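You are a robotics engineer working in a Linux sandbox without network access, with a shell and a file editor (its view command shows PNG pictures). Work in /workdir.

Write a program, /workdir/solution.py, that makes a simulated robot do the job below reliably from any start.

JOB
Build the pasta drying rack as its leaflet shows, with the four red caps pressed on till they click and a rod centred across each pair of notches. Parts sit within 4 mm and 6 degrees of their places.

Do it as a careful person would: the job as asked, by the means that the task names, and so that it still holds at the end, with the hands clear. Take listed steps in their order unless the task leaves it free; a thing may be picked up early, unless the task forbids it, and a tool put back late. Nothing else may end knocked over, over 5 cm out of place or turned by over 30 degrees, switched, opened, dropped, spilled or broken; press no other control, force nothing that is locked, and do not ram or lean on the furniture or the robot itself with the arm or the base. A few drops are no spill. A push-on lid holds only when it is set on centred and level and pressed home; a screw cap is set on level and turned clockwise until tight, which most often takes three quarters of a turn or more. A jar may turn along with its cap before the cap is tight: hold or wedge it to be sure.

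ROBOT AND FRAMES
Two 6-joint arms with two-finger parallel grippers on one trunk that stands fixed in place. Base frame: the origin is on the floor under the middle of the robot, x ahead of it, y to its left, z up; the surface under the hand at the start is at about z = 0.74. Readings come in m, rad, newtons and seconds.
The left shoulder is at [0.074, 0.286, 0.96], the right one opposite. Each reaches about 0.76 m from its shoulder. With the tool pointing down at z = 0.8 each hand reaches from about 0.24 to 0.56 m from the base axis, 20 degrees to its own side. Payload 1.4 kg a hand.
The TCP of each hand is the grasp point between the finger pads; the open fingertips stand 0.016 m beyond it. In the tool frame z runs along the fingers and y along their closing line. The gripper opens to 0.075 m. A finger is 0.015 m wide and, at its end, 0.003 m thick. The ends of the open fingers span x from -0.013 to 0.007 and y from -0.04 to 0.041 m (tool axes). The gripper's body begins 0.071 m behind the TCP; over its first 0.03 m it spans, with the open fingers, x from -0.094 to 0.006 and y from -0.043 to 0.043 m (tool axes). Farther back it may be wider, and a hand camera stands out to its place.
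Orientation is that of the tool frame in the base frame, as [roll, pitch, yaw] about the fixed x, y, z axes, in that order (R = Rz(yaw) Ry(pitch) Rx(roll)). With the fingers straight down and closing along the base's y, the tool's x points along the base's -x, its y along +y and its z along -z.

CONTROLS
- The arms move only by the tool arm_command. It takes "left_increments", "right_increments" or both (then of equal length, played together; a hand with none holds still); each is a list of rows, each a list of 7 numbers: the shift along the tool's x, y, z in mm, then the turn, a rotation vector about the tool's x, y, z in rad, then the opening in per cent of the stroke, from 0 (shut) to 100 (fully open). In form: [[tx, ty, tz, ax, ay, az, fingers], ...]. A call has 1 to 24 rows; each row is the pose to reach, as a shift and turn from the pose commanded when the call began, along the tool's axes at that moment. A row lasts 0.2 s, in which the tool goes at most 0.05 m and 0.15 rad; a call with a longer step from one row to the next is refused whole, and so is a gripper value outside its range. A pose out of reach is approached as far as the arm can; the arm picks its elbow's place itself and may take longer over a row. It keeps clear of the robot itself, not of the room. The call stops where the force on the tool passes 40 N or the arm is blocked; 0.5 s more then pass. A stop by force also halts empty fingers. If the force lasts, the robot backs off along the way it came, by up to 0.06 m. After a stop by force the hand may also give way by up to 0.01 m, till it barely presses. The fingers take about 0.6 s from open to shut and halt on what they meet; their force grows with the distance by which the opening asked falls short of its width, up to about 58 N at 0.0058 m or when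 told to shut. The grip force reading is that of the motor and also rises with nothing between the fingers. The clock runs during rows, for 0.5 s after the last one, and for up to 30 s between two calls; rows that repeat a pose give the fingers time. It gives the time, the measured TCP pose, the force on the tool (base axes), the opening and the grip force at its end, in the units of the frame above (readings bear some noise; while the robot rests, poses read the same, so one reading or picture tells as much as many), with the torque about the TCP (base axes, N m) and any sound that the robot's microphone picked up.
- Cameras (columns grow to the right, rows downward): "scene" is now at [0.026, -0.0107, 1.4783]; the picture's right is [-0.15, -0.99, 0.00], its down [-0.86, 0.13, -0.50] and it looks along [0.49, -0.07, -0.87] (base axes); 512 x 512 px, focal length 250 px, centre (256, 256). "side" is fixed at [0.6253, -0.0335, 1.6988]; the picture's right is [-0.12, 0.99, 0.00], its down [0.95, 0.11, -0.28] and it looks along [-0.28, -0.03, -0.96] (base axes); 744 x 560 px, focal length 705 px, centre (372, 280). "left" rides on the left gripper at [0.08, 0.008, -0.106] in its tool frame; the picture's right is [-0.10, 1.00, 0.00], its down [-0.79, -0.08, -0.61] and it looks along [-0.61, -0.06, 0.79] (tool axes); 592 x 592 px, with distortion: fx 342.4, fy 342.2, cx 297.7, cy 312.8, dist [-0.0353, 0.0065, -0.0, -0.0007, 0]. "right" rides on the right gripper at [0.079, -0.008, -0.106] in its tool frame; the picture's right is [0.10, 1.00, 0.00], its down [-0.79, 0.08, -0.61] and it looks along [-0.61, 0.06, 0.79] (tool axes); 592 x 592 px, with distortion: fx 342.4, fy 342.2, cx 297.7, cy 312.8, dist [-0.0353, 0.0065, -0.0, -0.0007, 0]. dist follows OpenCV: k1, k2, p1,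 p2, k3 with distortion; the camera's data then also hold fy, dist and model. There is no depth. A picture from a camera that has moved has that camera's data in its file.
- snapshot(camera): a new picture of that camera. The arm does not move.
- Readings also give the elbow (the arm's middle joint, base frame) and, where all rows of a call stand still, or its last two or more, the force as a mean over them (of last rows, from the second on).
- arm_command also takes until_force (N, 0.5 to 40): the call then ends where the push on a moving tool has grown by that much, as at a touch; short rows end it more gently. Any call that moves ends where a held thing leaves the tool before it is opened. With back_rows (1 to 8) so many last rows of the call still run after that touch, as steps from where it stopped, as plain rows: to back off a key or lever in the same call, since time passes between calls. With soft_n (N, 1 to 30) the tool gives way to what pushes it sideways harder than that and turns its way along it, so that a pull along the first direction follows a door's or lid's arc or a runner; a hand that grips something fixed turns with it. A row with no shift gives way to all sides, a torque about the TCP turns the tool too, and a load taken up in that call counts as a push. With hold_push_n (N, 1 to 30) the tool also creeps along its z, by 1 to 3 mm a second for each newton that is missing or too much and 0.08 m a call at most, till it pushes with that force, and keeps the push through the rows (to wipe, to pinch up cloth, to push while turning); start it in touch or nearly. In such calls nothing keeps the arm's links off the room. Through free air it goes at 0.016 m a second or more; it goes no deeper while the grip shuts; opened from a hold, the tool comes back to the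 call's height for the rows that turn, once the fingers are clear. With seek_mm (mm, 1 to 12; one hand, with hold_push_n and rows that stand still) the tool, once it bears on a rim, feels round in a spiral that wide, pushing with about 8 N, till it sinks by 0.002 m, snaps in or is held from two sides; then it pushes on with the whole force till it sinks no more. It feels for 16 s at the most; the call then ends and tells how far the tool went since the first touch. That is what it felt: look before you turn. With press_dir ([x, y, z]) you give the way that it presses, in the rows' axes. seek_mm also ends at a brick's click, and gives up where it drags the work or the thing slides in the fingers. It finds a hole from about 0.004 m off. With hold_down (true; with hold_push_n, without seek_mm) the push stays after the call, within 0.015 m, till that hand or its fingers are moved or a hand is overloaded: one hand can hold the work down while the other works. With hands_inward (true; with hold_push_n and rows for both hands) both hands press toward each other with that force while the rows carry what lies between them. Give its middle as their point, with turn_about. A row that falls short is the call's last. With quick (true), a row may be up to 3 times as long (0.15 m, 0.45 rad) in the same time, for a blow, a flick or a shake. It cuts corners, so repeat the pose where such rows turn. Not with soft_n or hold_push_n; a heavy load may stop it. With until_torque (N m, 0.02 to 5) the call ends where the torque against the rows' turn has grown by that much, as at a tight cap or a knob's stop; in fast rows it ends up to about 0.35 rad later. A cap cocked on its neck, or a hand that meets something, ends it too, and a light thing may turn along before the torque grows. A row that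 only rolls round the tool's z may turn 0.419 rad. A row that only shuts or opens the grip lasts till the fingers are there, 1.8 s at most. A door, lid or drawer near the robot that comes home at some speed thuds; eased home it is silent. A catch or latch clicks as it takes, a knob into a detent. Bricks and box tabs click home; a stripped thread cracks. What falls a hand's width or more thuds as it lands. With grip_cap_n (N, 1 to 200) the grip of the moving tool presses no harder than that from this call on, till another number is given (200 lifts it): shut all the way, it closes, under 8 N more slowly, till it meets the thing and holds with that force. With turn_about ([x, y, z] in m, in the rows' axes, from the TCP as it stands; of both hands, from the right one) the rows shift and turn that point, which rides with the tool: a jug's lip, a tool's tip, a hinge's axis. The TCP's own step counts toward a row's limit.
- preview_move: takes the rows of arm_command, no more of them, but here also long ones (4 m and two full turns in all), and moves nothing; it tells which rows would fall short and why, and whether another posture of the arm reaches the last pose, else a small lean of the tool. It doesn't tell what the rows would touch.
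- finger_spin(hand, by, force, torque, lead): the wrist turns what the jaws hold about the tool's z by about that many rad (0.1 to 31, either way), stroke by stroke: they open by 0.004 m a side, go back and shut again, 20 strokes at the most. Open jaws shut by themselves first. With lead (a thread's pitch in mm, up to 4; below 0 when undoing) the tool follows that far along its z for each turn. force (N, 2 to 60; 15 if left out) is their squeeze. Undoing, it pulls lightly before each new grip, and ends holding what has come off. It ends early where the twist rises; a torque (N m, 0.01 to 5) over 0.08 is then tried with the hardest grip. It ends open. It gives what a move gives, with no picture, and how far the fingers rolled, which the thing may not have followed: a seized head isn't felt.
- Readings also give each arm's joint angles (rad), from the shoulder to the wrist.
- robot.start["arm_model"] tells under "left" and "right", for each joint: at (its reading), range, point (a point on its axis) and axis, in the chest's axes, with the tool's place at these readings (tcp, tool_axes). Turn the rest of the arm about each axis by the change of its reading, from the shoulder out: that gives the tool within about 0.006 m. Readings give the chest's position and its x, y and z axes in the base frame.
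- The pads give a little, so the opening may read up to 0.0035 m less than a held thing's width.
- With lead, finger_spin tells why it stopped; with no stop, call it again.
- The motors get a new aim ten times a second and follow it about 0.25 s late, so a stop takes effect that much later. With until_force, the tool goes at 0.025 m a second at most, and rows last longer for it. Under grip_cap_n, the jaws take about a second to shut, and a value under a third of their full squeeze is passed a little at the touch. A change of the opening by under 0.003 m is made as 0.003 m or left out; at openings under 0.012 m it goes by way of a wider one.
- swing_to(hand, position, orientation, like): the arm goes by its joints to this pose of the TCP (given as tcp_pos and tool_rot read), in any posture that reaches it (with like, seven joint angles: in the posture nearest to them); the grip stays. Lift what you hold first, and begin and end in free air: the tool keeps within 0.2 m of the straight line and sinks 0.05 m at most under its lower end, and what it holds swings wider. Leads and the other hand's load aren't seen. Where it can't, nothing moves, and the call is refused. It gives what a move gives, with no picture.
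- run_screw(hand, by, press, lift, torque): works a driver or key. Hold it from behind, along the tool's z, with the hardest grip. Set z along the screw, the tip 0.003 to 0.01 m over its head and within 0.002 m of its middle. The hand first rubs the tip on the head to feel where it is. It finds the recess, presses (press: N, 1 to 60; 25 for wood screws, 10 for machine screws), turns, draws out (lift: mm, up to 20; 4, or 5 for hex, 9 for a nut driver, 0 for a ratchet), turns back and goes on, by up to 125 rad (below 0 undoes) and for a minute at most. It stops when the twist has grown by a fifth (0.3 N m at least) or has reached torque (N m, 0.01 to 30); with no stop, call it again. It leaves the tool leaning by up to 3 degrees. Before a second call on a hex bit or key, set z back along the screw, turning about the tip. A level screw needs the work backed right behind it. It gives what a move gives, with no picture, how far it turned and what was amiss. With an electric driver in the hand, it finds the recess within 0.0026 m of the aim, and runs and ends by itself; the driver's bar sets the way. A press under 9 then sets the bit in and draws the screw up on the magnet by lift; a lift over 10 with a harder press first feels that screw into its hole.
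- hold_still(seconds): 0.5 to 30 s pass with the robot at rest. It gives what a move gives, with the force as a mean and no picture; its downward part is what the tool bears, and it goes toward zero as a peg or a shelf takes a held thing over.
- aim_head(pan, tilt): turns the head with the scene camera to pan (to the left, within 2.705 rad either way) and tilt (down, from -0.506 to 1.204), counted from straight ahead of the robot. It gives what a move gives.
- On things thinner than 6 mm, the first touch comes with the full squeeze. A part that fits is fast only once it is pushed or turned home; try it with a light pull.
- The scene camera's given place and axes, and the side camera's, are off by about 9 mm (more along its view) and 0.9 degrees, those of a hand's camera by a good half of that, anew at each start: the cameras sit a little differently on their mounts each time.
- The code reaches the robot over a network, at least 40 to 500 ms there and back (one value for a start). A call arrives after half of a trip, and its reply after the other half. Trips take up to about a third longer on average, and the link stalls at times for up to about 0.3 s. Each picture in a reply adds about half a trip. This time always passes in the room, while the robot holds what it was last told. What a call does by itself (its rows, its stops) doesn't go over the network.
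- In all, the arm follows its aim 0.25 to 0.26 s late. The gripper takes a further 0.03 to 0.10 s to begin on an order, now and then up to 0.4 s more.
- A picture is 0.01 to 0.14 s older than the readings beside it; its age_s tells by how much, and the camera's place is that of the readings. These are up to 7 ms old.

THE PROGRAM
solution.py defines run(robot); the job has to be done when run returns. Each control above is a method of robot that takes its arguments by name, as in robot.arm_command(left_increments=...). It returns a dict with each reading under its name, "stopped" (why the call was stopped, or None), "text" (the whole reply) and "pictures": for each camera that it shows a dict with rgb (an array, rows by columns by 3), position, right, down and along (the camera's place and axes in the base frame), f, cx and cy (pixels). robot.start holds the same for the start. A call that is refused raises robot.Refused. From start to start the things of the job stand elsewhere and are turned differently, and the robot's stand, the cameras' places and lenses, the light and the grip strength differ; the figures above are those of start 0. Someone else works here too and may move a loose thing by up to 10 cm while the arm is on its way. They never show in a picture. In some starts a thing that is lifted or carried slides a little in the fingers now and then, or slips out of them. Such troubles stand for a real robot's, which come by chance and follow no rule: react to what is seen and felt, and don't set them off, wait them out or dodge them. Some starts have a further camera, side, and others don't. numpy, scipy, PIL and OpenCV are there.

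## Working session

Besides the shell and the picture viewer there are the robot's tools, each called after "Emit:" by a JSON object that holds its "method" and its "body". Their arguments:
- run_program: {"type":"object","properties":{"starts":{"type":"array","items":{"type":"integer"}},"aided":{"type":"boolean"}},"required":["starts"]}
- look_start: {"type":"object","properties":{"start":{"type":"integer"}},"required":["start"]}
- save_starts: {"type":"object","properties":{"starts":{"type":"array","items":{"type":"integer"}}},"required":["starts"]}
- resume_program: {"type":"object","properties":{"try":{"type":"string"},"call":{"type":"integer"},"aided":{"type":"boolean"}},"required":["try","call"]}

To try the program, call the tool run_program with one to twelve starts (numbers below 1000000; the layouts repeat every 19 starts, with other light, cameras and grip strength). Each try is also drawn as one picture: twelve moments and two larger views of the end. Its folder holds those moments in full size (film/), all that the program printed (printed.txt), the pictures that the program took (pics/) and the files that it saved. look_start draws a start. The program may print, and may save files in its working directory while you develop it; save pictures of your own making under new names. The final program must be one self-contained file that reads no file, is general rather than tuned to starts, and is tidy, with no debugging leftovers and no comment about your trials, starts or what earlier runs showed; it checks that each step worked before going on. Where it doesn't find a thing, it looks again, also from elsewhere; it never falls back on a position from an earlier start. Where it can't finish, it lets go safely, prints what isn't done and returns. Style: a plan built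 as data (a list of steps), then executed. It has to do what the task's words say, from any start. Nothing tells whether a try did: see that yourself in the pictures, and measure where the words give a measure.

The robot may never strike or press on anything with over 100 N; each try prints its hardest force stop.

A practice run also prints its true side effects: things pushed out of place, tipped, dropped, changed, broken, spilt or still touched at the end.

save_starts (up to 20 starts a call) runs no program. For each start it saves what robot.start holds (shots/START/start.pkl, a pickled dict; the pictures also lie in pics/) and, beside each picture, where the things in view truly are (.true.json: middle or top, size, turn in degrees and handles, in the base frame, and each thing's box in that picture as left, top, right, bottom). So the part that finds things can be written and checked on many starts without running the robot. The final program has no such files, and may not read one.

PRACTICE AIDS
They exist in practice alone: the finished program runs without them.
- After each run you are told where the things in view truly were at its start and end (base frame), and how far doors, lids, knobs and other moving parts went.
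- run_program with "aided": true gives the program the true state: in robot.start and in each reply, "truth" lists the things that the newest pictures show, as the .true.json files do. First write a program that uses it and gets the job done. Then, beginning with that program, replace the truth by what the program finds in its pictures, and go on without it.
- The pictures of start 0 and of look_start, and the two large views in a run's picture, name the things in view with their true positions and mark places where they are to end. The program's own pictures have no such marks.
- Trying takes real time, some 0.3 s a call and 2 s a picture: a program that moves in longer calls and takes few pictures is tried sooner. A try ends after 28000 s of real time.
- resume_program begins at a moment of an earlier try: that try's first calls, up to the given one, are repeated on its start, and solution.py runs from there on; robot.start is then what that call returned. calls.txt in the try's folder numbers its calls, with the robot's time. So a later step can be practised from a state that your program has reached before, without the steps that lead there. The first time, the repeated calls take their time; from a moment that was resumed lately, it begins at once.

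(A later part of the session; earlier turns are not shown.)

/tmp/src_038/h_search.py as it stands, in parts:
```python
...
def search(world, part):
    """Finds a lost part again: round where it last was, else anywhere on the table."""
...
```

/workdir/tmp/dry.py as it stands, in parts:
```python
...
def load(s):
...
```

Emit:
{"method": "run_program", "body": {"starts": [28,29,30,31,32,33,34,35], "aided": true}}

```text
start 28: the program ran to its end; ended at 1070 s after 457 calls; force stops 0; side effects: none; picture: runs/038_start28/film.png
truly, at the start (base frame, m): rack base middle [0.455, -0.028, 0.754], turned -91.0 degrees; rack post middle [0.4, -0.2, 0.848], turned -91.0 degrees; rack post middle [0.452, -0.201, 0.848], turned -91.0 degrees; rack post middle [0.504, -0.202, 0.848], turned -91.0 degrees; rack post middle [0.556, -0.203, 0.848], turned -91.0 degrees; notched rail middle [0.346, -0.032, 0.751], turned -95.0 degrees; notched rail middle [0.277, -0.026, 0.751], turned -87.0 degrees; drying rod middle [0.526, 0.276, 0.758], turned -102.0 degrees; drying rod middle [0.521, 0.25, 0.758], turned -102.0 degrees; drying rod middle [0.515, 0.224, 0.758], turned -102.0 degrees; drying rod middle [0.51, 0.197, 0.758], turned -102.0 degrees; drying rod middle [0.504, 0.171, 0.758], turned -102.0 degrees; drying rod middle [0.498, 0.144, 0.758], turned -102.0 degrees; post cap middle [0.381, -0.26, 0.75], turned 171.0 degrees; post cap middle [0.597, -0.269, 0.75], turned -101.0 degrees; post cap middle [0.458, -0.273, 0.75], turned 148.0 degrees
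truly, at the end (base frame, m): rack base middle [0.455, -0.028, 0.754], turned -91.0 degrees; rack post middle [0.509, 0.081, 0.849], turned -72.0 degrees; rack post middle [0.505, -0.139, 0.849], turned -112.0 degrees; rack post middle [0.405, 0.083, 0.849], turned -54.0 degrees; rack post middle [0.401, -0.137, 0.85], turned -73.0 degrees; notched rail middle [0.508, -0.029, 0.929], turned -91.0 degrees; notched rail middle [0.404, -0.027, 0.929], turned -91.0 degrees; drying rod middle [0.526, 0.276, 0.758], turned -102.0 degrees; drying rod middle [0.521, 0.25, 0.758], turned -102.0 degrees; drying rod middle [0.515, 0.224, 0.758], turned -102.0 degrees; drying rod middle [0.51, 0.197, 0.758], turned -102.0 degrees; drying rod middle [0.504, 0.171, 0.758], turned -102.0 degrees; drying rod middle [0.498, 0.144, 0.758], turned -102.0 degrees; post cap middle [0.505, -0.139, 0.951], turned -179.0 degrees; post cap middle [0.553, -0.112, 0.75], turned -83.0 degrees; post cap middle [0.509, 0.081, 0.951], turned 178.0 degrees
fit the near left cap: dev drop
fit the near right cap: no arm can bring a cap there
fit the near right cap: no arm can bring a cap there
fit the near right cap: no arm can bring a cap there
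fit the near right cap: no arm can bring a cap there
fit the near right cap: no arm can bring a cap there
fit the near right cap: no arm can bring a cap there
Not done: fit the near right cap; fit the rod 1; fit the rod 2; fit the rod 3; fit the rod 4; fit the rod 5; fit the rod 6; check the rack; take the hands away

start 29: the program ran to its end; ended at 1144 s after 539 calls; force stops 0; side effects: none; picture: runs/038_start29/film.png
truly, at the start (base frame, m): rack base middle [0.429, -0.016, 0.754], turned -89.0 degrees; rack post middle [0.377, -0.243, 0.848], turned -80.0 degrees; rack post middle [0.428, -0.234, 0.848], turned -80.0 degrees; rack post middle [0.479, -0.225, 0.848], turned -80.0 degrees; rack post middle [0.531, -0.217, 0.848], turned -80.0 degrees; notched rail middle [0.298, -0.023, 0.751], turned -87.0 degrees; notched rail middle [0.225, -0.023, 0.751], turned -82.0 degrees; drying rod middle [0.409, 0.282, 0.758], turned -94.0 degrees; drying rod middle [0.407, 0.255, 0.758], turned -94.0 degrees; drying rod middle [0.405, 0.228, 0.758], turned -94.0 degrees; drying rod middle [0.402, 0.201, 0.758], turned -94.0 degrees; drying rod middle [0.4, 0.174, 0.758], turned -94.0 degrees; drying rod middle [0.398, 0.147, 0.758], turned -94.0 degrees; post cap middle [0.185, -0.222, 0.75], turned 160.0 degrees; post cap middle [0.323, -0.237, 0.75], turned -3.0 degrees; post cap middle [0.555, 0.048, 0.75], turned 77.0 degrees
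truly, at the end (base frame, m): rack base middle [0.429, -0.016, 0.754], turned -89.0 degrees; rack post middle [0.48, 0.094, 0.849], turned -50.0 degrees; rack post middle [0.482, -0.125, 0.849], turned -69.0 degrees; rack post middle [0.376, 0.093, 0.849], turned -40.0 degrees; rack post middle [0.378, -0.127, 0.849], turned -59.0 degrees; notched rail middle [0.376, -0.016, 0.929], turned -89.0 degrees; notched rail middle [0.481, -0.016, 0.929], turned -90.0 degrees; drying rod middle [0.409, 0.282, 0.758], turned -94.0 degrees; drying rod middle [0.407, 0.255, 0.758], turned -94.0 degrees; drying rod middle [0.405, 0.228, 0.758], turned -94.0 degrees; drying rod middle [0.402, 0.201, 0.758], turned -94.0 degrees; drying rod middle [0.4, 0.174, 0.758], turned -94.0 degrees; drying rod middle [0.398, 0.147, 0.758], turned -94.0 degrees; post cap middle [0.177, -0.222, 0.75], turned 157.0 degrees; post cap middle [0.482, -0.125, 0.951], turned 157.0 degrees; post cap middle [0.376, 0.093, 0.951], turned 85.0 degrees
bring the rails within reach: the right arm was stopped: stopped in row 7 (right hand): the held thing left the tool; the commanded pose is now the measured one
fit the far right cap: dev drop
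fit the far right cap: the cap is not where it was
fit the near right cap: no arm can bring a cap there
fit the near right cap: no arm can bring a cap there
fit the near right cap: no arm can bring a cap there
fit the near right cap: no arm can bring a cap there
fit the near right cap: no arm can bring a cap there
fit the near right cap: no arm can bring a cap there
Not done: fit the near right cap; fit the rod 1; fit the rod 2; fit the rod 3; fit the rod 4; fit the rod 5; fit the rod 6; check the rack; take the hands away

start 30: the program ran to its end; ended at 1102 s after 522 calls; force stops 0; side effects: none; picture: runs/038_start30/film.png
truly, at the start (base frame, m): rack base middle [0.474, -0.08, 0.754], turned -93.0 degrees; rack post middle [0.335, -0.286, 0.848], turned -105.0 degrees; rack post middle [0.385, -0.299, 0.848], turned -105.0 degrees; rack post middle [0.435, -0.312, 0.848], turned -105.0 degrees; rack post middle [0.486, -0.326, 0.848], turned -105.0 degrees; notched rail middle [0.347, -0.068, 0.751], turned -93.0 degrees; notched rail middle [0.269, 0.002, 0.751], turned -73.0 degrees; drying rod middle [0.48, 0.227, 0.758], turned -99.0 degrees; drying rod middle [0.476, 0.201, 0.758], turned -99.0 degrees; drying rod middle [0.472, 0.174, 0.758], turned -99.0 degrees; drying rod middle [0.468, 0.147, 0.758], turned -99.0 degrees; drying rod middle [0.464, 0.121, 0.758], turned -99.0 degrees; drying rod middle [0.459, 0.094, 0.758], turned -99.0 degrees; post cap middle [0.579, -0.274, 0.75], turned -132.0 degrees; post cap middle [0.617, -0.344, 0.75], turned -108.0 degrees; post cap middle [0.241, -0.278, 0.75], turned -96.0 degrees
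truly, at the end (base frame, m): rack base middle [0.474, -0.08, 0.754], turned -93.0 degrees; rack post middle [0.531, 0.028, 0.849], turned -66.0 degrees; rack post middle [0.521, -0.192, 0.849], turned -88.0 degrees; rack post middle [0.427, 0.033, 0.849], turned -58.0 degrees; rack post middle [0.418, -0.187, 0.849], turned -88.0 degrees; notched rail middle [0.527, -0.083, 0.929], turned -93.0 degrees; notched rail middle [0.422, -0.077, 0.929], turned -92.0 degrees; drying rod middle [0.48, 0.227, 0.758], turned -99.0 degrees; drying rod middle [0.476, 0.201, 0.758], turned -99.0 degrees; drying rod middle [0.472, 0.174, 0.758], turned -99.0 degrees; drying rod middle [0.468, 0.147, 0.758], turned -99.0 degrees; drying rod middle [0.464, 0.121, 0.758], turned -99.0 degrees; drying rod middle [0.459, 0.094, 0.758], turned -99.0 degrees; post cap middle [0.521, -0.192, 0.951], turned -125.0 degrees; post cap middle [0.62, -0.101, 0.752], turned 144.0 degrees; post cap middle [0.427, 0.033, 0.951], turned -130.0 degrees
fit the near left cap: dev drop
fit the near right cap: no arm can bring a cap there
fit the near right cap: no arm can bring a cap there
fit the near right cap: no arm can bring a cap there
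fit the near right cap: no arm can bring a cap there
fit the near right cap: no arm can bring a cap there
fit the near right cap: no arm can bring a cap there
Not done: fit the near right cap; fit the rod 1; fit the rod 2; fit the rod 3; fit the rod 4; fit the rod 5; fit the rod 6; check the rack; take the hands away

start 31: the program ran to its end; ended at 1487 s after 842 calls; force stops 0; side effects: none; picture: runs/038_start31/film.png
truly, at the start (base frame, m): rack base middle [0.432, -0.034, 0.754], turned -89.0 degrees; rack post middle [0.37, -0.227, 0.848], turned -85.0 degrees; rack post middle [0.422, -0.223, 0.848], turned -85.0 degrees; rack post middle [0.474, -0.219, 0.848], turned -85.0 degrees; rack post middle [0.526, -0.215, 0.848], turned -85.0 degrees; notched rail middle [0.318, -0.025, 0.751], turned -85.0 degrees; notched rail middle [0.221, -0.008, 0.751], turned -80.0 degrees; drying rod middle [0.345, 0.291, 0.758], turned -94.0 degrees; drying rod middle [0.343, 0.264, 0.758], turned -94.0 degrees; drying rod middle [0.341, 0.237, 0.758], turned -94.0 degrees; drying rod middle [0.339, 0.21, 0.758], turned -94.0 degrees; drying rod middle [0.337, 0.183, 0.758], turned -94.0 degrees; drying rod middle [0.335, 0.156, 0.758], turned -94.0 degrees; post cap middle [0.205, -0.207, 0.75], turned 5.0 degrees; post cap middle [0.545, -0.051, 0.75], turned -143.0 degrees; post cap middle [0.305, -0.288, 0.75], turned 130.0 degrees
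truly, at the end (base frame, m): rack base middle [0.432, -0.034, 0.754], turned -89.0 degrees; rack post middle [0.482, 0.077, 0.849], turned -55.0 degrees; rack post middle [0.486, -0.143, 0.849], turned -85.0 degrees; rack post middle [0.378, 0.075, 0.849], turned -44.0 degrees; rack post middle [0.382, -0.145, 0.849], turned -64.0 degrees; notched rail middle [0.484, -0.034, 0.929], turned -89.0 degrees; notched rail middle [0.38, -0.035, 0.929], turned -89.0 degrees; drying rod middle [0.434, -0.084, 0.935], turned -89.0 degrees; drying rod middle [0.433, -0.05, 0.935], turned -89.0 degrees; drying rod middle [0.432, -0.017, 0.935], turned -90.0 degrees; drying rod middle [0.43, 0.015, 0.935], turned 91.0 degrees; drying rod middle [0.433, -0.117, 0.935], turned -89.0 degrees; drying rod middle [0.432, 0.049, 0.935], turned -89.0 degrees; post cap middle [0.382, -0.145, 0.951], turned -42.0 degrees; post cap middle [0.378, 0.075, 0.951], turned -53.0 degrees; post cap middle [0.486, -0.143, 0.951], turned 99.0 degrees
fit the near left cap: dev drop
fit the rod 5: dev drop

start 32: the program ran to its end; ended at 1294 s after 803 calls; force stops 0; side effects: none; picture: runs/038_start32/film.png
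truly, at the start (base frame, m): rack base middle [0.491, -0.08, 0.754], turned -93.0 degrees; rack post middle [0.381, -0.273, 0.848], turned -88.0 degrees; rack post middle [0.433, -0.271, 0.848], turned -88.0 degrees; rack post middle [0.485, -0.269, 0.848], turned -88.0 degrees; rack post middle [0.537, -0.267, 0.848], turned -88.0 degrees; notched rail middle [0.369, -0.048, 0.751], turned -84.0 degrees; notched rail middle [0.256, -0.11, 0.751], turned -76.0 degrees; drying rod middle [0.473, 0.241, 0.758], turned -88.0 degrees; drying rod middle [0.474, 0.214, 0.758], turned -88.0 degrees; drying rod middle [0.475, 0.187, 0.758], turned -88.0 degrees; drying rod middle [0.476, 0.16, 0.758], turned -88.0 degrees; drying rod middle [0.477, 0.133, 0.758], turned -88.0 degrees; drying rod middle [0.478, 0.106, 0.758], turned -88.0 degrees; post cap middle [0.675, -0.317, 0.75], turned 54.0 degrees; post cap middle [0.532, -0.333, 0.75], turned -170.0 degrees; post cap middle [0.438, -0.35, 0.75], turned 11.0 degrees
truly, at the end (base frame, m): rack base middle [0.491, -0.08, 0.754], turned -93.0 degrees; rack post middle [0.55, 0.028, 0.849], turned -63.0 degrees; rack post middle [0.537, -0.192, 0.849], turned -92.0 degrees; rack post middle [0.446, 0.033, 0.849], turned -51.0 degrees; rack post middle [0.433, -0.186, 0.849], turned -82.0 degrees; notched rail middle [0.543, -0.082, 0.929], turned -93.0 degrees; notched rail middle [0.44, -0.076, 0.929], turned -93.0 degrees; drying rod middle [0.491, -0.063, 0.935], turned -93.0 degrees; drying rod middle [0.493, -0.03, 0.935], turned -93.0 degrees; drying rod middle [0.517, 0.059, 0.746], turned -90.0 degrees; drying rod middle [0.49, -0.096, 0.935], turned -93.0 degrees; drying rod middle [0.487, -0.161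, 0.935], turned -93.0 degrees; drying rod middle [0.488, -0.129, 0.935], turned -93.0 degrees; post cap middle [0.433, -0.186, 0.951], turned 70.0 degrees; post cap middle [0.55, 0.028, 0.951], turned -138.0 degrees; post cap middle [0.537, -0.193, 0.951], turned 35.0 degrees
fit the far left cap: dev drop
fit the rod 6: dev drop
fit the rod 6: no arm can bring a rod there
fit the rod 6: no arm can bring a rod there
fit the rod 6: no arm can bring a rod there
fit the rod 6: no arm can bring a rod there
fit the rod 6: no arm can bring a rod there
Not done: fit the rod 6; check the rack; take the hands away

start 33: the program ran to its end; ended at 1407 s after 715 calls; force stops 0; side effects: none; picture: runs/038_start33/film.png
truly, at the start (base frame, m): rack base middle [0.457, -0.018, 0.754], turned -89.0 degrees; rack post middle [0.381, -0.202, 0.848], turned -92.0 degrees; rack post middle [0.433, -0.203, 0.848], turned -92.0 degrees; rack post middle [0.485, -0.204, 0.848], turned -92.0 degrees; rack post middle [0.537, -0.206, 0.848], turned -92.0 degrees; notched rail middle [0.355, -0.03, 0.751], turned -90.0 degrees; notched rail middle [0.252, -0.053, 0.751], turned -88.0 degrees; drying rod middle [0.46, 0.278, 0.758], turned -90.0 degrees; drying rod middle [0.46, 0.251, 0.758], turned -90.0 degrees; drying rod middle [0.46, 0.224, 0.758], turned -90.0 degrees; drying rod middle [0.46, 0.197, 0.758], turned -90.0 degrees; drying rod middle [0.46, 0.17, 0.758], turned -90.0 degrees; drying rod middle [0.46, 0.143, 0.758], turned -90.0 degrees; post cap middle [0.504, -0.298, 0.75], turned -55.0 degrees; post cap middle [0.552, -0.263, 0.75], turned -63.0 degrees; post cap middle [0.281, -0.256, 0.75], turned -38.0 degrees
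truly, at the end (base frame, m): rack base middle [0.457, -0.018, 0.754], turned -89.0 degrees; rack post middle [0.508, 0.093, 0.849], turned -72.0 degrees; rack post middle [0.51, -0.127, 0.849], turned -70.0 degrees; rack post middle [0.404, 0.092, 0.849], turned -52.0 degrees; rack post middle [0.406, -0.128, 0.849], turned -73.0 degrees; notched rail middle [0.509, -0.017, 0.929], turned -90.0 degrees; notched rail middle [0.405, -0.019, 0.929], turned -89.0 degrees; drying rod middle [0.457, -0.035, 0.935], turned -89.0 degrees; drying rod middle [0.458, -0.1, 0.935], turned -89.0 degrees; drying rod middle [0.457, -0.068, 0.935], turned -89.0 degrees; drying rod middle [0.457, -0.001, 0.935], turned -89.0 degrees; drying rod middle [0.457, 0.032, 0.935], turned -89.0 degrees; drying rod middle [0.457, 0.064, 0.935], turned -89.0 degrees; post cap middle [0.51, -0.127, 0.951], turned -25.0 degrees; post cap middle [0.404, 0.092, 0.951], turned -24.0 degrees; post cap middle [0.508, 0.093, 0.951], turned -9.0 degrees
fit the far left cap: dev drop
fit the rod 6: dev drop

start 34: the program ran to its end; ended at 1499 s after 917 calls; force stops 0; side effects: none; picture: runs/038_start34/film.png
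truly, at the start (base frame, m): rack base middle [0.475, -0.08, 0.754], turned -90.0 degrees; rack post middle [0.416, -0.258, 0.848], turned -91.0 degrees; rack post middle [0.468, -0.259, 0.848], turned -91.0 degrees; rack post middle [0.52, -0.261, 0.848], turned -91.0 degrees; rack post middle [0.572, -0.262, 0.848], turned -91.0 degrees; notched rail middle [0.381, -0.055, 0.751], turned -90.0 degrees; notched rail middle [0.327, -0.029, 0.751], turned -89.0 degrees; drying rod middle [0.456, 0.237, 0.758], turned -85.0 degrees; drying rod middle [0.459, 0.21, 0.758], turned -85.0 degrees; drying rod middle [0.461, 0.183, 0.758], turned -85.0 degrees; drying rod middle [0.463, 0.157, 0.758], turned -85.0 degrees; drying rod middle [0.466, 0.13, 0.758], turned -85.0 degrees; drying rod middle [0.468, 0.103, 0.758], turned -85.0 degrees; post cap middle [0.59, -0.106, 0.75], turned 160.0 degrees; post cap middle [0.553, -0.333, 0.75], turned 87.0 degrees; post cap middle [0.304, -0.31, 0.75], turned -21.0 degrees
truly, at the end (base frame, m): rack base middle [0.475, -0.08, 0.754], turned -90.0 degrees; rack post middle [0.527, 0.03, 0.849], turned -71.0 degrees; rack post middle [0.527, -0.19, 0.849], turned -89.0 degrees; rack post middle [0.423, 0.03, 0.85], turned -58.0 degrees; rack post middle [0.423, -0.19, 0.849], turned -81.0 degrees; notched rail middle [0.527, -0.08, 0.929], turned -90.0 degrees; notched rail middle [0.423, -0.08, 0.929], turned -90.0 degrees; drying rod middle [0.474, -0.064, 0.935], turned -90.0 degrees; drying rod middle [0.473, -0.031, 0.935], turned -90.0 degrees; drying rod middle [0.474, 0.003, 0.935], turned -90.0 degrees; drying rod middle [0.474, -0.096, 0.935], turned -90.0 degrees; drying rod middle [0.475, -0.162, 0.935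], turned -90.0 degrees; drying rod middle [0.477, -0.13, 0.935], turned -90.0 degrees; post cap middle [0.527, -0.19, 0.951], turned 153.0 degrees; post cap middle [0.527, 0.03, 0.951], turned 101.0 degrees; post cap middle [0.423, 0.03, 0.951], turned -32.0 degrees
fit the near left cap: dev drop
fit the rod 5: dev drop

start 35: the program ran to its end; ended at 501 s after 294 calls; force stops 0; side effects: none; picture: runs/038_start35/film.png
truly, at the start (base frame, m): rack base middle [0.473, -0.136, 0.754], turned -89.0 degrees; rack post middle [0.386, -0.354, 0.848], turned -91.0 degrees; rack post middle [0.438, -0.355, 0.848], turned -91.0 degrees; rack post middle [0.49, -0.356, 0.848], turned -91.0 degrees; rack post middle [0.542, -0.357, 0.848], turned -91.0 degrees; notched rail middle [0.36, -0.115, 0.751], turned -95.0 degrees; notched rail middle [0.273, -0.131, 0.751], turned -101.0 degrees; drying rod middle [0.369, 0.186, 0.758], turned -79.0 degrees; drying rod middle [0.374, 0.16, 0.758], turned -79.0 degrees; drying rod middle [0.38, 0.133, 0.758], turned -79.0 degrees; drying rod middle [0.385, 0.107, 0.758], turned -79.0 degrees; drying rod middle [0.39, 0.08, 0.758], turned -79.0 degrees; drying rod middle [0.395, 0.054, 0.758], turned -79.0 degrees; post cap middle [0.302, -0.39, 0.75], turned 176.0 degrees; post cap middle [0.61, -0.207, 0.75], turned 100.0 degrees; post cap middle [0.366, -0.271, 0.75], turned 163.0 degrees
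truly, at the end (base frame, m): rack base middle [0.473, -0.136, 0.754], turned -89.0 degrees; rack post middle [0.524, -0.026, 0.849], turned -50.0 degrees; rack post middle [0.527, -0.246, 0.849], turned -70.0 degrees; rack post middle [0.42, -0.026, 0.849], turned -39.0 degrees; rack post middle [0.422, -0.247, 0.849], turned -69.0 degrees; notched rail middle [0.526, -0.136, 0.929], turned -90.0 degrees; notched rail middle [0.302, -0.118, 0.75], turned -84.0 degrees; drying rod middle [0.369, 0.186, 0.758], turned -79.0 degrees; drying rod middle [0.374, 0.16, 0.758], turned -79.0 degrees; drying rod middle [0.38, 0.133, 0.758], turned -79.0 degrees; drying rod middle [0.385, 0.107, 0.758], turned -79.0 degrees; drying rod middle [0.39, 0.08, 0.758], turned -79.0 degrees; drying rod middle [0.395, 0.054, 0.758], turned -79.0 degrees; post cap middle [0.302, -0.39, 0.75], turned 176.0 degrees; post cap middle [0.298, -0.317, 0.75], turned 11.0 degrees; post cap middle [0.366, -0.271, 0.75], turned 163.0 degrees
fit the near rail: the right arm was stopped: stopped in row 5 (right hand): the held thing left the tool; the commanded pose is now the measured one
fit the near rail: no arm can bring a rail there
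fit the near rail: no arm can bring a rail there
fit the near rail: no arm can bring a rail there
fit the near rail: no arm can bring a rail there
fit the near rail: no arm can bring a rail there
Not done: fit the near rail; fit the far left cap; fit the far right cap; fit the near left cap; fit the near right cap; fit the rod 1; fit the rod 2; fit the rod 3; fit the rod 4; fit the rod 5; fit the rod 6; check the rack; take the hands away
```

```bash
cd /workdir; cat > tmp/slips.py <<'EOF'
import glob,pickle,numpy as np,sys,re
tot=0
for d in sorted(glob.glob('/workdir/runs/0[2-9]*_start*')):
    if int(d.split('/')[-1][:3])<int(sys.argv[1]): continue
    try: log=pickle.load(open(d+'/log.pkl','rb'))
    except Exception: continue
    tot+=1; st={}; nl=0
    for k,(name,args,r) in enumerate(log):
        if 'left_tcp_pos' not in r: continue
        for h in ('left','right'):
            inc=args.get(h+'_increments'); p=np.array(r[h+'_tcp_pos'])
            if inc is not None and inc[-1][-1]==0 and h not in st: st[h]=[p,0,p,r['clock'],r[h+'_opening']]; nl+=1
            elif inc is not None and inc[-1][-1]>0: st.pop(h,None)
            if h in st:
                s=st[h]; s[1]+=np.linalg.norm(p-s[2]); s[2]=p
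                if inc is not None and 'left the tool' in str(r.get('stopped')):
                    print(d.split('/')[-1],k,h,'lift#',nl,'w %.0f'%(s[4]*1e3),'from',(s[0]*1e3).round(),'at',(p*1e3).round(),'carried %.0f'%(s[1]*1e3),'t %.1f'%(r['clock']-s[3]))
print(tot)
EOF
python3 tmp/slips.py 20
```

```text
022_start3 312 right lift# 8 w 19 from [321. -18. 771.] at [321. -18. 799.] carried 28 t 1.6
029_start40 513 right lift# 14 w 11 from [374. 158. 775.] at [384. 157. 930.] carried 156 t 5.3
031_start64 77 right lift# 2 w 19 from [291. -54. 769.] at [291. -56. 811.] carried 42 t 3.9
031_start64 127 right lift# 4 w 19 from [230.   5. 771.] at [249. -83. 812.] carried 131 t 7.2
032_start77 299 right lift# 6 w 19 from [292. -68. 768.] at [352. -79. 786.] carried 132 t 9.0
033_start72 21 right lift# 1 w 11 from [389. 134. 762.] at [408. 139. 932.] carried 170 t 5.5
034_start81 642 left lift# 16 w 11 from [377. 170. 767.] at [380. 170. 853.] carried 86 t 6.0
034_start85 426 right lift# 10 w 20 from [ 592. -268.  765.] at [ 401.   83. 1006.] carried 596 t 10.7
034_start87 689 left lift# 18 w 10 from [379. 108. 765.] at [390. 105. 847.] carried 84 t 6.4
038_start29 76 right lift# 2 w 19 from [226. -27. 770.] at [226. -27. 787.] carried 17 t 1.9
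038_start35 274 right lift# 8 w 19 from [ 322. -122.  769.] at [ 345. -114.  864.] carried 101 t 5.8
90
```

```bash
cd /workdir; for s in 35 29 28 30 32; do echo "== $s"; grep -E "DROP|TROUBLE|turn|layover|gone|truth|guess" runs/038_start$s/notes.txt | awk '/DROP|left the tool/{f=1} f' | awk '/guess/{if($NF>m){m=$NF;b=$0};next} {if(b)print b; b="";m=0;print}' | tr -d ',' | sed 's/np.float64//g; s/\.0\b//g; s/  */ /g' | grep -v "truth.*\[-\?[0-9]\.\?[0-9]\? -\?[0-9]\.\?[0-9]\? -\?[0-9]\.\?[0-9]\?\]" | cut -c1-150 | uniq | awk '/no arm/{n++} n<2' | tail -12; done
```

```text
== 35
[275] TROUBLE fit the near rail the right arm was stopped: stopped in row 5 (right hand): the held thing left the tool; the commanded pose is now the 
[285] guess [312.9 -112.9 750 82.2 -1569.2 82.2] [311.2 -116.8 749.9 82.9 -1588.5 83.3] 0.8786
[285] turnover 0 [(-9.1)]
[285] TROUBLE fit the near rail no arm can bring a rail there
[287] turnover 0 [(-9.1)]
== 29
[384] truth cap[0.7 0.5 103.2]
[390] truth cap[0.7 -0.1 101.6]
[406] DROP cap [382.6 -206.8 851.7] opening 0
[407] TROUBLE fit the far right cap dev drop
[417] gone cap [190.4 -223.1 740.4] 0.175
[417] guess [218 -232 740 0 0 0] [217.5 -231.5 739.9 -0.1 -0.2 -0] 0.9918
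[425] guess [314 310 754 0 0 0] [314.8 312.4 755.2 -569.8 221 149.1] 0.848
[425] truth cap[-93.5 34 5.6]
[425] turnover 92 [(3) (-4.4) (-4.4) (-4.5) (-4.5) (-4.6) (-4.6)]
[428] TROUBLE fit the far right cap the cap is not where it was
[463] guess [184 -214 740 0 0 0] [182.9 -222.3 740.2 0.5 0.5 -0.1] 1
[527] TROUBLE fit the near right cap no arm can bring a cap there
== 28
[389] DROP cap [499.4 -17.1 976.5] opening 0
[390] TROUBLE fit the near left cap dev drop
[400] guess [560 -110 740 0 0 0] [555.4 -111.7 740 -2.9 -1.6 -0.1] 0.9808
[439] truth cap[0.4 1.6 102.4]
[445] truth cap[0.5 0.9 101.5]
[445] TROUBLE fit the near right cap no arm can bring a cap there
== 30
[449] DROP cap [560.6 -168.2 999.4] opening 0
[450] TROUBLE fit the near left cap dev drop
[461] guess [594.8 -125.2 788.3 -908.1 2192.4 384.8] [592 -125.3 787.7 -628.5 2283.7 353.8] 0.87
[461] truth cap[-24.9 -15.9 28.4]
[461] turnover 0 [(-13.2)]
[511] TROUBLE fit the near right cap no arm can bring a cap there
[513] turnover 0 [(-13.2)]
== 32
[359] DROP cap [635.2 -287.6 891.8] opening 0
[360] TROUBLE fit the far left cap dev drop
[370] guess [614 -310 740 0 0 0] [612.5 -309.3 740.2 -0.5 0.7 0] 0.9926
[491] truth cap[-100.2 11.1 11.1]
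[505] truth cap[0.8 0.9 103]
[512] truth cap[-0.8 -0.4 100.4]
[783] DROP rod [522.3 76.4 970.5] opening 0
[784] TROUBLE fit the rod 6 dev drop
[794] guess [518 50 746 0 1570.8 0] [515.5 51.3 746.9 -16.2 1572.9 -21.2] 0.8485
[794] turnover 0 [(-9)]
[794] TROUBLE fit the rod 6 no arm can bring a rod there
[796] turnover 0 [(-9)]
```

```bash
cd /workdir; python3 - <<'EOF'
import glob,re,numpy as np
for f in sorted(glob.glob('runs/03[1248]_start*/notes.txt')):
    out=[]; step=''
    for l in open(f):
        m=re.search(r'===== (\d+) (.*) clock',l)
        if m: step=[w for w in m.group(2).split() if w.rstrip('s') in ('cap','rail','rod','post','rack','part','hand')][0]
        m=re.search(r'^\[(\d+)\]\s+load (\w+) \[(.*)\] opening',l)
        if m:
            v=np.array(eval(m.group(3)))
            if np.linalg.norm(v[:3])>2.5 or abs(v[4])>90: out.append('%s@%s(%.0f,%.0f,%d)'%(step[:4],m.group(1),v[0],v[2],v[4]))
        if 'left the tool' in l and 'TROUBLE' in l: out.append('**OUT:'+step)
        if 'DROP ' in l: out.append('dev')
    if [o for o in out if o!='dev']: print(f[5:16],' '.join(out))
EOF
```

```text
Traceback (most recent call last):
  File "<stdin>", line 6, in <module>
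IndexError: list index out of range
```

```bash
cd /workdir; cat > tmp/slides.py <<'EOF'
import glob,re,numpy as np,sys
for f in sorted(glob.glob('/workdir/runs/%s_start*/notes.txt'%sys.argv[1])):
    out=[]; step=''
    for l in open(f):
        m=re.search(r'===== (\d+) (.*) clock',l)
        if m: step=([w for w in m.group(2).split() if w.rstrip('s') in ('cap','rail','rod','post','rack','part','hand')]+[''])[0]
        m=re.search(r'^\[(\d+)\]\s+load (\w+) \[(.*)\] opening',l)
        if m:
            v=np.array(eval(m.group(3)))
            if np.linalg.norm(v[:3])>2.5 or abs(v[4])>90: out.append('%s@%s(%.0f,%.0f,%d)'%(step[:4],m.group(1),v[0],v[2],v[4]))
        if 'left the tool' in l and 'TROUBLE' in l: out.append('**OUT:'+step)
        if 'DROP ' in l: out.append('dev')
    if [o for o in out if o!='dev']: print(f[14:25],' '.join(out))
EOF
python3 tmp/slides.py "03[1248]"
```

```text
031_start57 post@60(-2,2,22) dev dev dev
031_start58 dev post@165(5,11,0) post@177(10,22,0) post@181(-4,-15,-182) post@193(2,-4,73) post@195(-2,5,60) dev dev dev
031_start60 post@246(4,8,-11) dev
031_start62 dev dev dev cap@650(-2,-7,-112) cap@714(-2,4,72)
031_start63 dev dev dev dev rod@897(4,0,-12)
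031_start64 **OUT:rails **OUT:rails post@196(1,0,114) dev
031_start66 dev post@157(-1,3,4) dev dev dev
032_start67 post@177(5,8,-13) rod@510(0,6,85)
032_start69 post@164(-3,2,29)
032_start72 rod@615(2,7,207)
032_start77 **OUT:rail rod@607(1,1,200) rod@644(-1,-0,133)
034_start81 rod@600(2,9,212) **OUT:rod
034_start82 post@86(3,6,-6)
034_start83 cap@420(1,-1,-96)
034_start85 **OUT:cap cap@497(-1,2,48)
034_start86 post@131(2,6,-2) rod@585(-6,6,315)
034_start87 **OUT:rod
034_start92 post@140(-2,2,16)
038_start28 post@134(2,5,-3) dev
038_start29 **OUT:rails dev
038_start31 dev rod@722(-0,3,-18) dev
038_start33 post@97(3,8,-13) dev dev
038_start35 **OUT:rail
```

```bash
cd /workdir; sed -n 52,176p src/b_shapes.py; cat tmp/fa.py; grep -h "at grasp" runs/03[24]_start*/notes.txt | wc -l
```

```text
    return Solid(np.vstack([circle(radius, z) for radius, z in profile]) + centre, 4, spacing)


def tube(radius, low, high):
    return lathe(*[(radius, z) for z in np.linspace(low, high, 5)])


# The base's origin is the middle of its top, a post's its lower shoulder, a rail's and a cap's the middle of the
# underside, a rod's its middle. Posts, caps and rods have their axis along z, rails and the base their length along y.
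TABLE_Z = 0.74
BASE_HEIGHT, HOLE_X, HOLE_Y = 0.028, 0.052, 0.110
TENON, POST_BODY, PIN = 0.021, 0.150, 0.034
POST_RADIUS, PIN_RADIUS = 0.009, 0.004
RAIL_HEIGHT, NOTCH_FLOOR, NOTCH_PITCH, NOTCH_WIDTH, CHAMFER = 0.022, 0.011, 0.033, 0.0134, 0.0015
NOTCHES = NOTCH_PITCH * (np.arange(6) - 2.5)
CAP_RADIUS, CAP_HEIGHT = 0.0109, 0.0205
ROD_RADIUS, ROD_LENGTH = 0.006, 0.19
CORNERS = [(x * HOLE_X, y * HOLE_Y) for x, y in ((1, 1), (1, -1), (-1, 1), (-1, -1))]


def tooth(low, high):
    """The stretch of a rail between two notches, or between a notch and the rail's end."""
    tops = [y if abs(y) > HOLE_Y else y + inward * CHAMFER for y, inward in ((low, 1), (high, -1))]
    section = [(y, z) for y in (low, high) for z in (0.0, RAIL_HEIGHT - CHAMFER)] + [(y, RAIL_HEIGHT) for y in tops]
    return Solid([(x, y, z) for x in (-0.01, 0.01) for y, z in section])


def rail_solids():
    walls = np.r_[-0.122, np.add.outer(NOTCHES, [-NOTCH_WIDTH / 2, NOTCH_WIDTH / 2]).ravel(), 0.122]
    return [box((-0.01, 0.01), (-0.122, 0.122), (0, NOTCH_FLOOR))] + [tooth(*ends) for ends in walls.reshape(-1, 2)]


BASE = Shape(BROWN, [box((-0.07, 0.07), (-0.128, 0.128), (-BASE_HEIGHT, 0), 0.03)],
             [(x, y, 0.0, 0.006) for x, y in CORNERS])
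POST = Shape(TAN, [tube(POST_RADIUS, 0, POST_BODY),
                   lathe((0.0045, -TENON), (0.0059, -TENON + 0.002), (0.0059, 0)),
                   lathe((PIN_RADIUS, POST_BODY), (PIN_RADIUS, POST_BODY + PIN - 0.003), (0.002, POST_BODY + PIN))])
RAIL = Shape(BROWN, rail_solids(), [(0.0, y, z, 0.0044) for y in (-HOLE_Y, HOLE_Y) for z in (0.0, RAIL_HEIGHT)])
CAP = Shape(RED, [lathe((CAP_RADIUS, 0), (CAP_RADIUS, 0.016), (0.0096, 0.0192), (0.006, 0.0202), (0.002, CAP_HEIGHT))],
            [(0.0, 0.0, 0.0, PIN_RADIUS)])
ROD = Shape(TAN, [tube(ROD_RADIUS, -ROD_LENGTH / 2, ROD_LENGTH / 2)])

# A finger in the tool's axes, its inner face at y = 0: (z, x of its far edge, thickness) from the tip back.
FINGER_SECTIONS = [(0.016, -0.005, 0.003), (-0.0105, -0.026, 0.0075), (-0.03, -0.05, 0.0155), (-0.042, -0.094, 0.021),
                   (-0.068, -0.094, 0.026)]
FINGER_TIPS = np.array([[0.0065, -0.039, 0.016], [0.0065, 0.039, 0.016]])
PADS = np.array([-0.003, 0, 0.006])
STROKE = 0.075


def finger(side):
    pieces = zip(FINGER_SECTIONS, FINGER_SECTIONS[1:])
    return Shape(OTHER, [Solid([(x, side * y, z) for z, far, thick in ends for x in (far, 0.007) for y in (0, thick)],
                               spacing=0.005 if ends[0][0] > 0 else 0.01) for ends in pieces])


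FINGERS = {side: finger(side) for side in (-1, 1)}
PALM = Shape(OTHER, [box((-0.1, 0.007), (-0.043, 0.043), (-0.095, -0.062), 0.012),
                     lathe((0.031, -0.2), (0.031, -0.095), centre=(-0.044, 0, 0), spacing=0.02)])
CAMERA = Shape(OTHER, [Solid(carry(shift(0.086, 0, -0.121) @ turn(1, -0.68), box(*[(-0.013, 0.013)] * 3).corners)),
                       box((-0.02, 0.07), (-0.012, 0.012), (-0.125, -0.106), 0.012)])
WRIST = Shape(OTHER, [box((-0.035, 0.09), (-0.035, 0.035), (-0.108, 0.035), 0.025)])
LOWER_ARM = Shape(OTHER, [box((-0.03, FOREARM), (-0.035, 0.035), (0.0, 0.095), 0.03)])
UPPER_LINK = Shape(OTHER, [box((-0.04, 0.04), (-0.04, 0.04), (0, UPPER_ARM), 1.0)])
SIGHT_LINE = np.linspace([0.07, 0, -0.09], [0.04, 0, -0.04], 8)
TABLE = Shape(OTHER, [box((0, 1.2), (-1, 1), (0.6, TABLE_Z), 1.0)])
TRUNK = Shape(OTHER, [box((-0.08, 0.167), (-0.46, 0.46), (0.792, 0.862), 1.0)])
NECK = Shape(OTHER, [lathe((0.05, 0.86), (0.05, 1.5), spacing=1.0)])
PEDESTAL = Shape(OTHER, [lathe((0.06, -0.1), (0.06, 0.04), spacing=1.0)])
# The room that the leaflet takes where it leans back from its foot, and the two bars of the rods' cradle.
LEAFLET = Shape(OTHER, [Solid([(x, y, z) for y in (-0.22, 0.22) for x, z in ((-0.006, 0), (0.16, 0.3), (0.16, 0))],
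                              spacing=1.0)])
CRADLE = Shape(OTHER, [box((x - 0.006, x + 0.006), (-0.08, 0.08), (0, 0.017), 1.0) for x in (-0.06, 0.06)])


def arm_pieces(hand, q, opening, tool=None):
    """The shapes of a hand and its lower arm, each with its pose."""
    frames = links(hand, q)
    tool = frames[-1] if tool is None else tool
    return [(FINGERS[side], tool @ shift(y=side * opening / 2)) for side in FINGERS] + [
        (PALM, tool), (CAMERA, tool @ shift(y=-0.007 * SIDE[hand])), (WRIST, frames[3]), (LOWER_ARM, frames[2])]


class Scene:
    """Shapes at their poses, to cast rays at and to measure gaps to."""

    def __init__(self, pieces):
        self.pieces = pieces
        self.colours = np.array([shape.colour for shape, _ in pieces] + [OTHER])

    @cached_property
    def boxes(self):
        corners = [carry(pose, shape.corners) for shape, pose in self.pieces]
        return np.array([points.min(0) for points in corners]), np.array([points.max(0) for points in corners])

    @cached_property
    def slender(self):
        """The skins of the wooden and red pieces, which would fit between the points of a coarser skin."""
        return np.vstack([carry(pose, shape.skin) for shape, pose in self.pieces if shape.colour != OTHER] + [UP * 9])

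    def hit(self, rays):
        """For each ray from the origin the number of the piece that it meets first (-1 for none), and how far off."""
        first, distance = np.full(len(rays), -1), np.full(len(rays), np.inf)
        for number, (shape, pose) in enumerate(self.pieces):
            planes = (shape.planes @ inverse(pose)).astype(np.float32)
            slope = planes[:, :3] @ rays.T.astype(np.float32) + 1e-12
            reach = -planes[:, 3:] / slope
            enter = np.maximum.reduceat(np.where(slope < 0, reach, -np.inf), shape.starts)
            leave = np.minimum.reduceat(np.where(slope > 0, reach, np.inf), shape.starts)
            enter = np.where((enter < leave) & (enter > 0), enter, np.inf).min(0)
            first, distance = np.where(enter < distance, number, first), np.minimum(enter, distance)
        return first, distance

    def gap(self, points, enough=0.03):
        """The least distance of the points from the pieces, if it is less than enough."""
        (lows, highs), points, reach = self.boxes, points.T.copy(), max(enough, 0.0)
        for k in np.nonzero((lows < points.max(1) + reach).all(1) & (highs > points.min(1) - reach).all(1))[0]:
            near = points[:, ((points > lows[k, :, None] - reach) & (points < highs[k, :, None] + reach)).all(0)]
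            if near.size:
                shape, pose = self.pieces[k]
                planes = shape.planes @ inverse(pose)
                enough = min(enough, np.maximum.reduceat(planes[:, :3] @ near + planes[:, 3:], shape.starts).min())
                reach = max(enough, 0.0)
        return enough

"""at(run, step, n) stops at the find_again/take_stock with call count n"""
import sys,os; sys.path.insert(0,'/workdir'); import replay,cv2,numpy as np
def at(run,step,n,own=True,which=0):
    replay.setup('/workdir/runs/%s/solution.py'%run if own else None); G=replay.G; n0=G['note']; G['note']=lambda *a:None
    tr=G['World'].find_again; got=[]
    def f(self,views,part,*a):
        if G['Recorder'].current.count==n:
            got.append((self,views,part))
            if len(got)>which: raise G['Halt']()
        return tr(self,views,part,*a)
    G['World'].find_again=f; replay.play(run,step,step+1); G['World'].find_again=tr; G['note']=n0
    return (G,)+got[-1]
def things(G):
    T=G['Recorder'].current.truth; return T['things'] if isinstance(T,dict) else T
def crops(G,views,point,r=30,size=240):
    out=[]
    for v in views:
        c=v.pixels(G['carry'](G['inverse'](v.pose),point))
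        M=np.array([[size/(2*r),0,size/2-c[0]*size/(2*r)],[0,size/(2*r),size/2-c[1]*size/(2*r)]])
        out.append(cv2.warpAffine((255*(v.rgb[...,::-1]/255.)**0.6).astype('uint8'),M,(size,size),flags=cv2.INTER_CUBIC))
    return np.hstack(out)
423
```

```bash
cd /workdir && ls && wc -l src/*.py && python3 build.py && wc -l solution.py
```

```text
build.py
pics
replay.py
runs
shots
solution.py
src
start0
tmp
   162 src/a_geom.py
   176 src/b_shapes.py
   146 src/c_belief.py
   245 src/d_view.py
   367 src/e_world.py
    69 src/exp_common.py
   291 src/f_arm.py
   165 src/g_grasp.py
   112 src/h_search.py
   367 src/i_handle.py
    72 src/x_dev.py
   185 src/y_steps.py
    70 src/z_plan.py
    36 src/zz_dev.py
  2463 total
2406 lines
2406 solution.py
```

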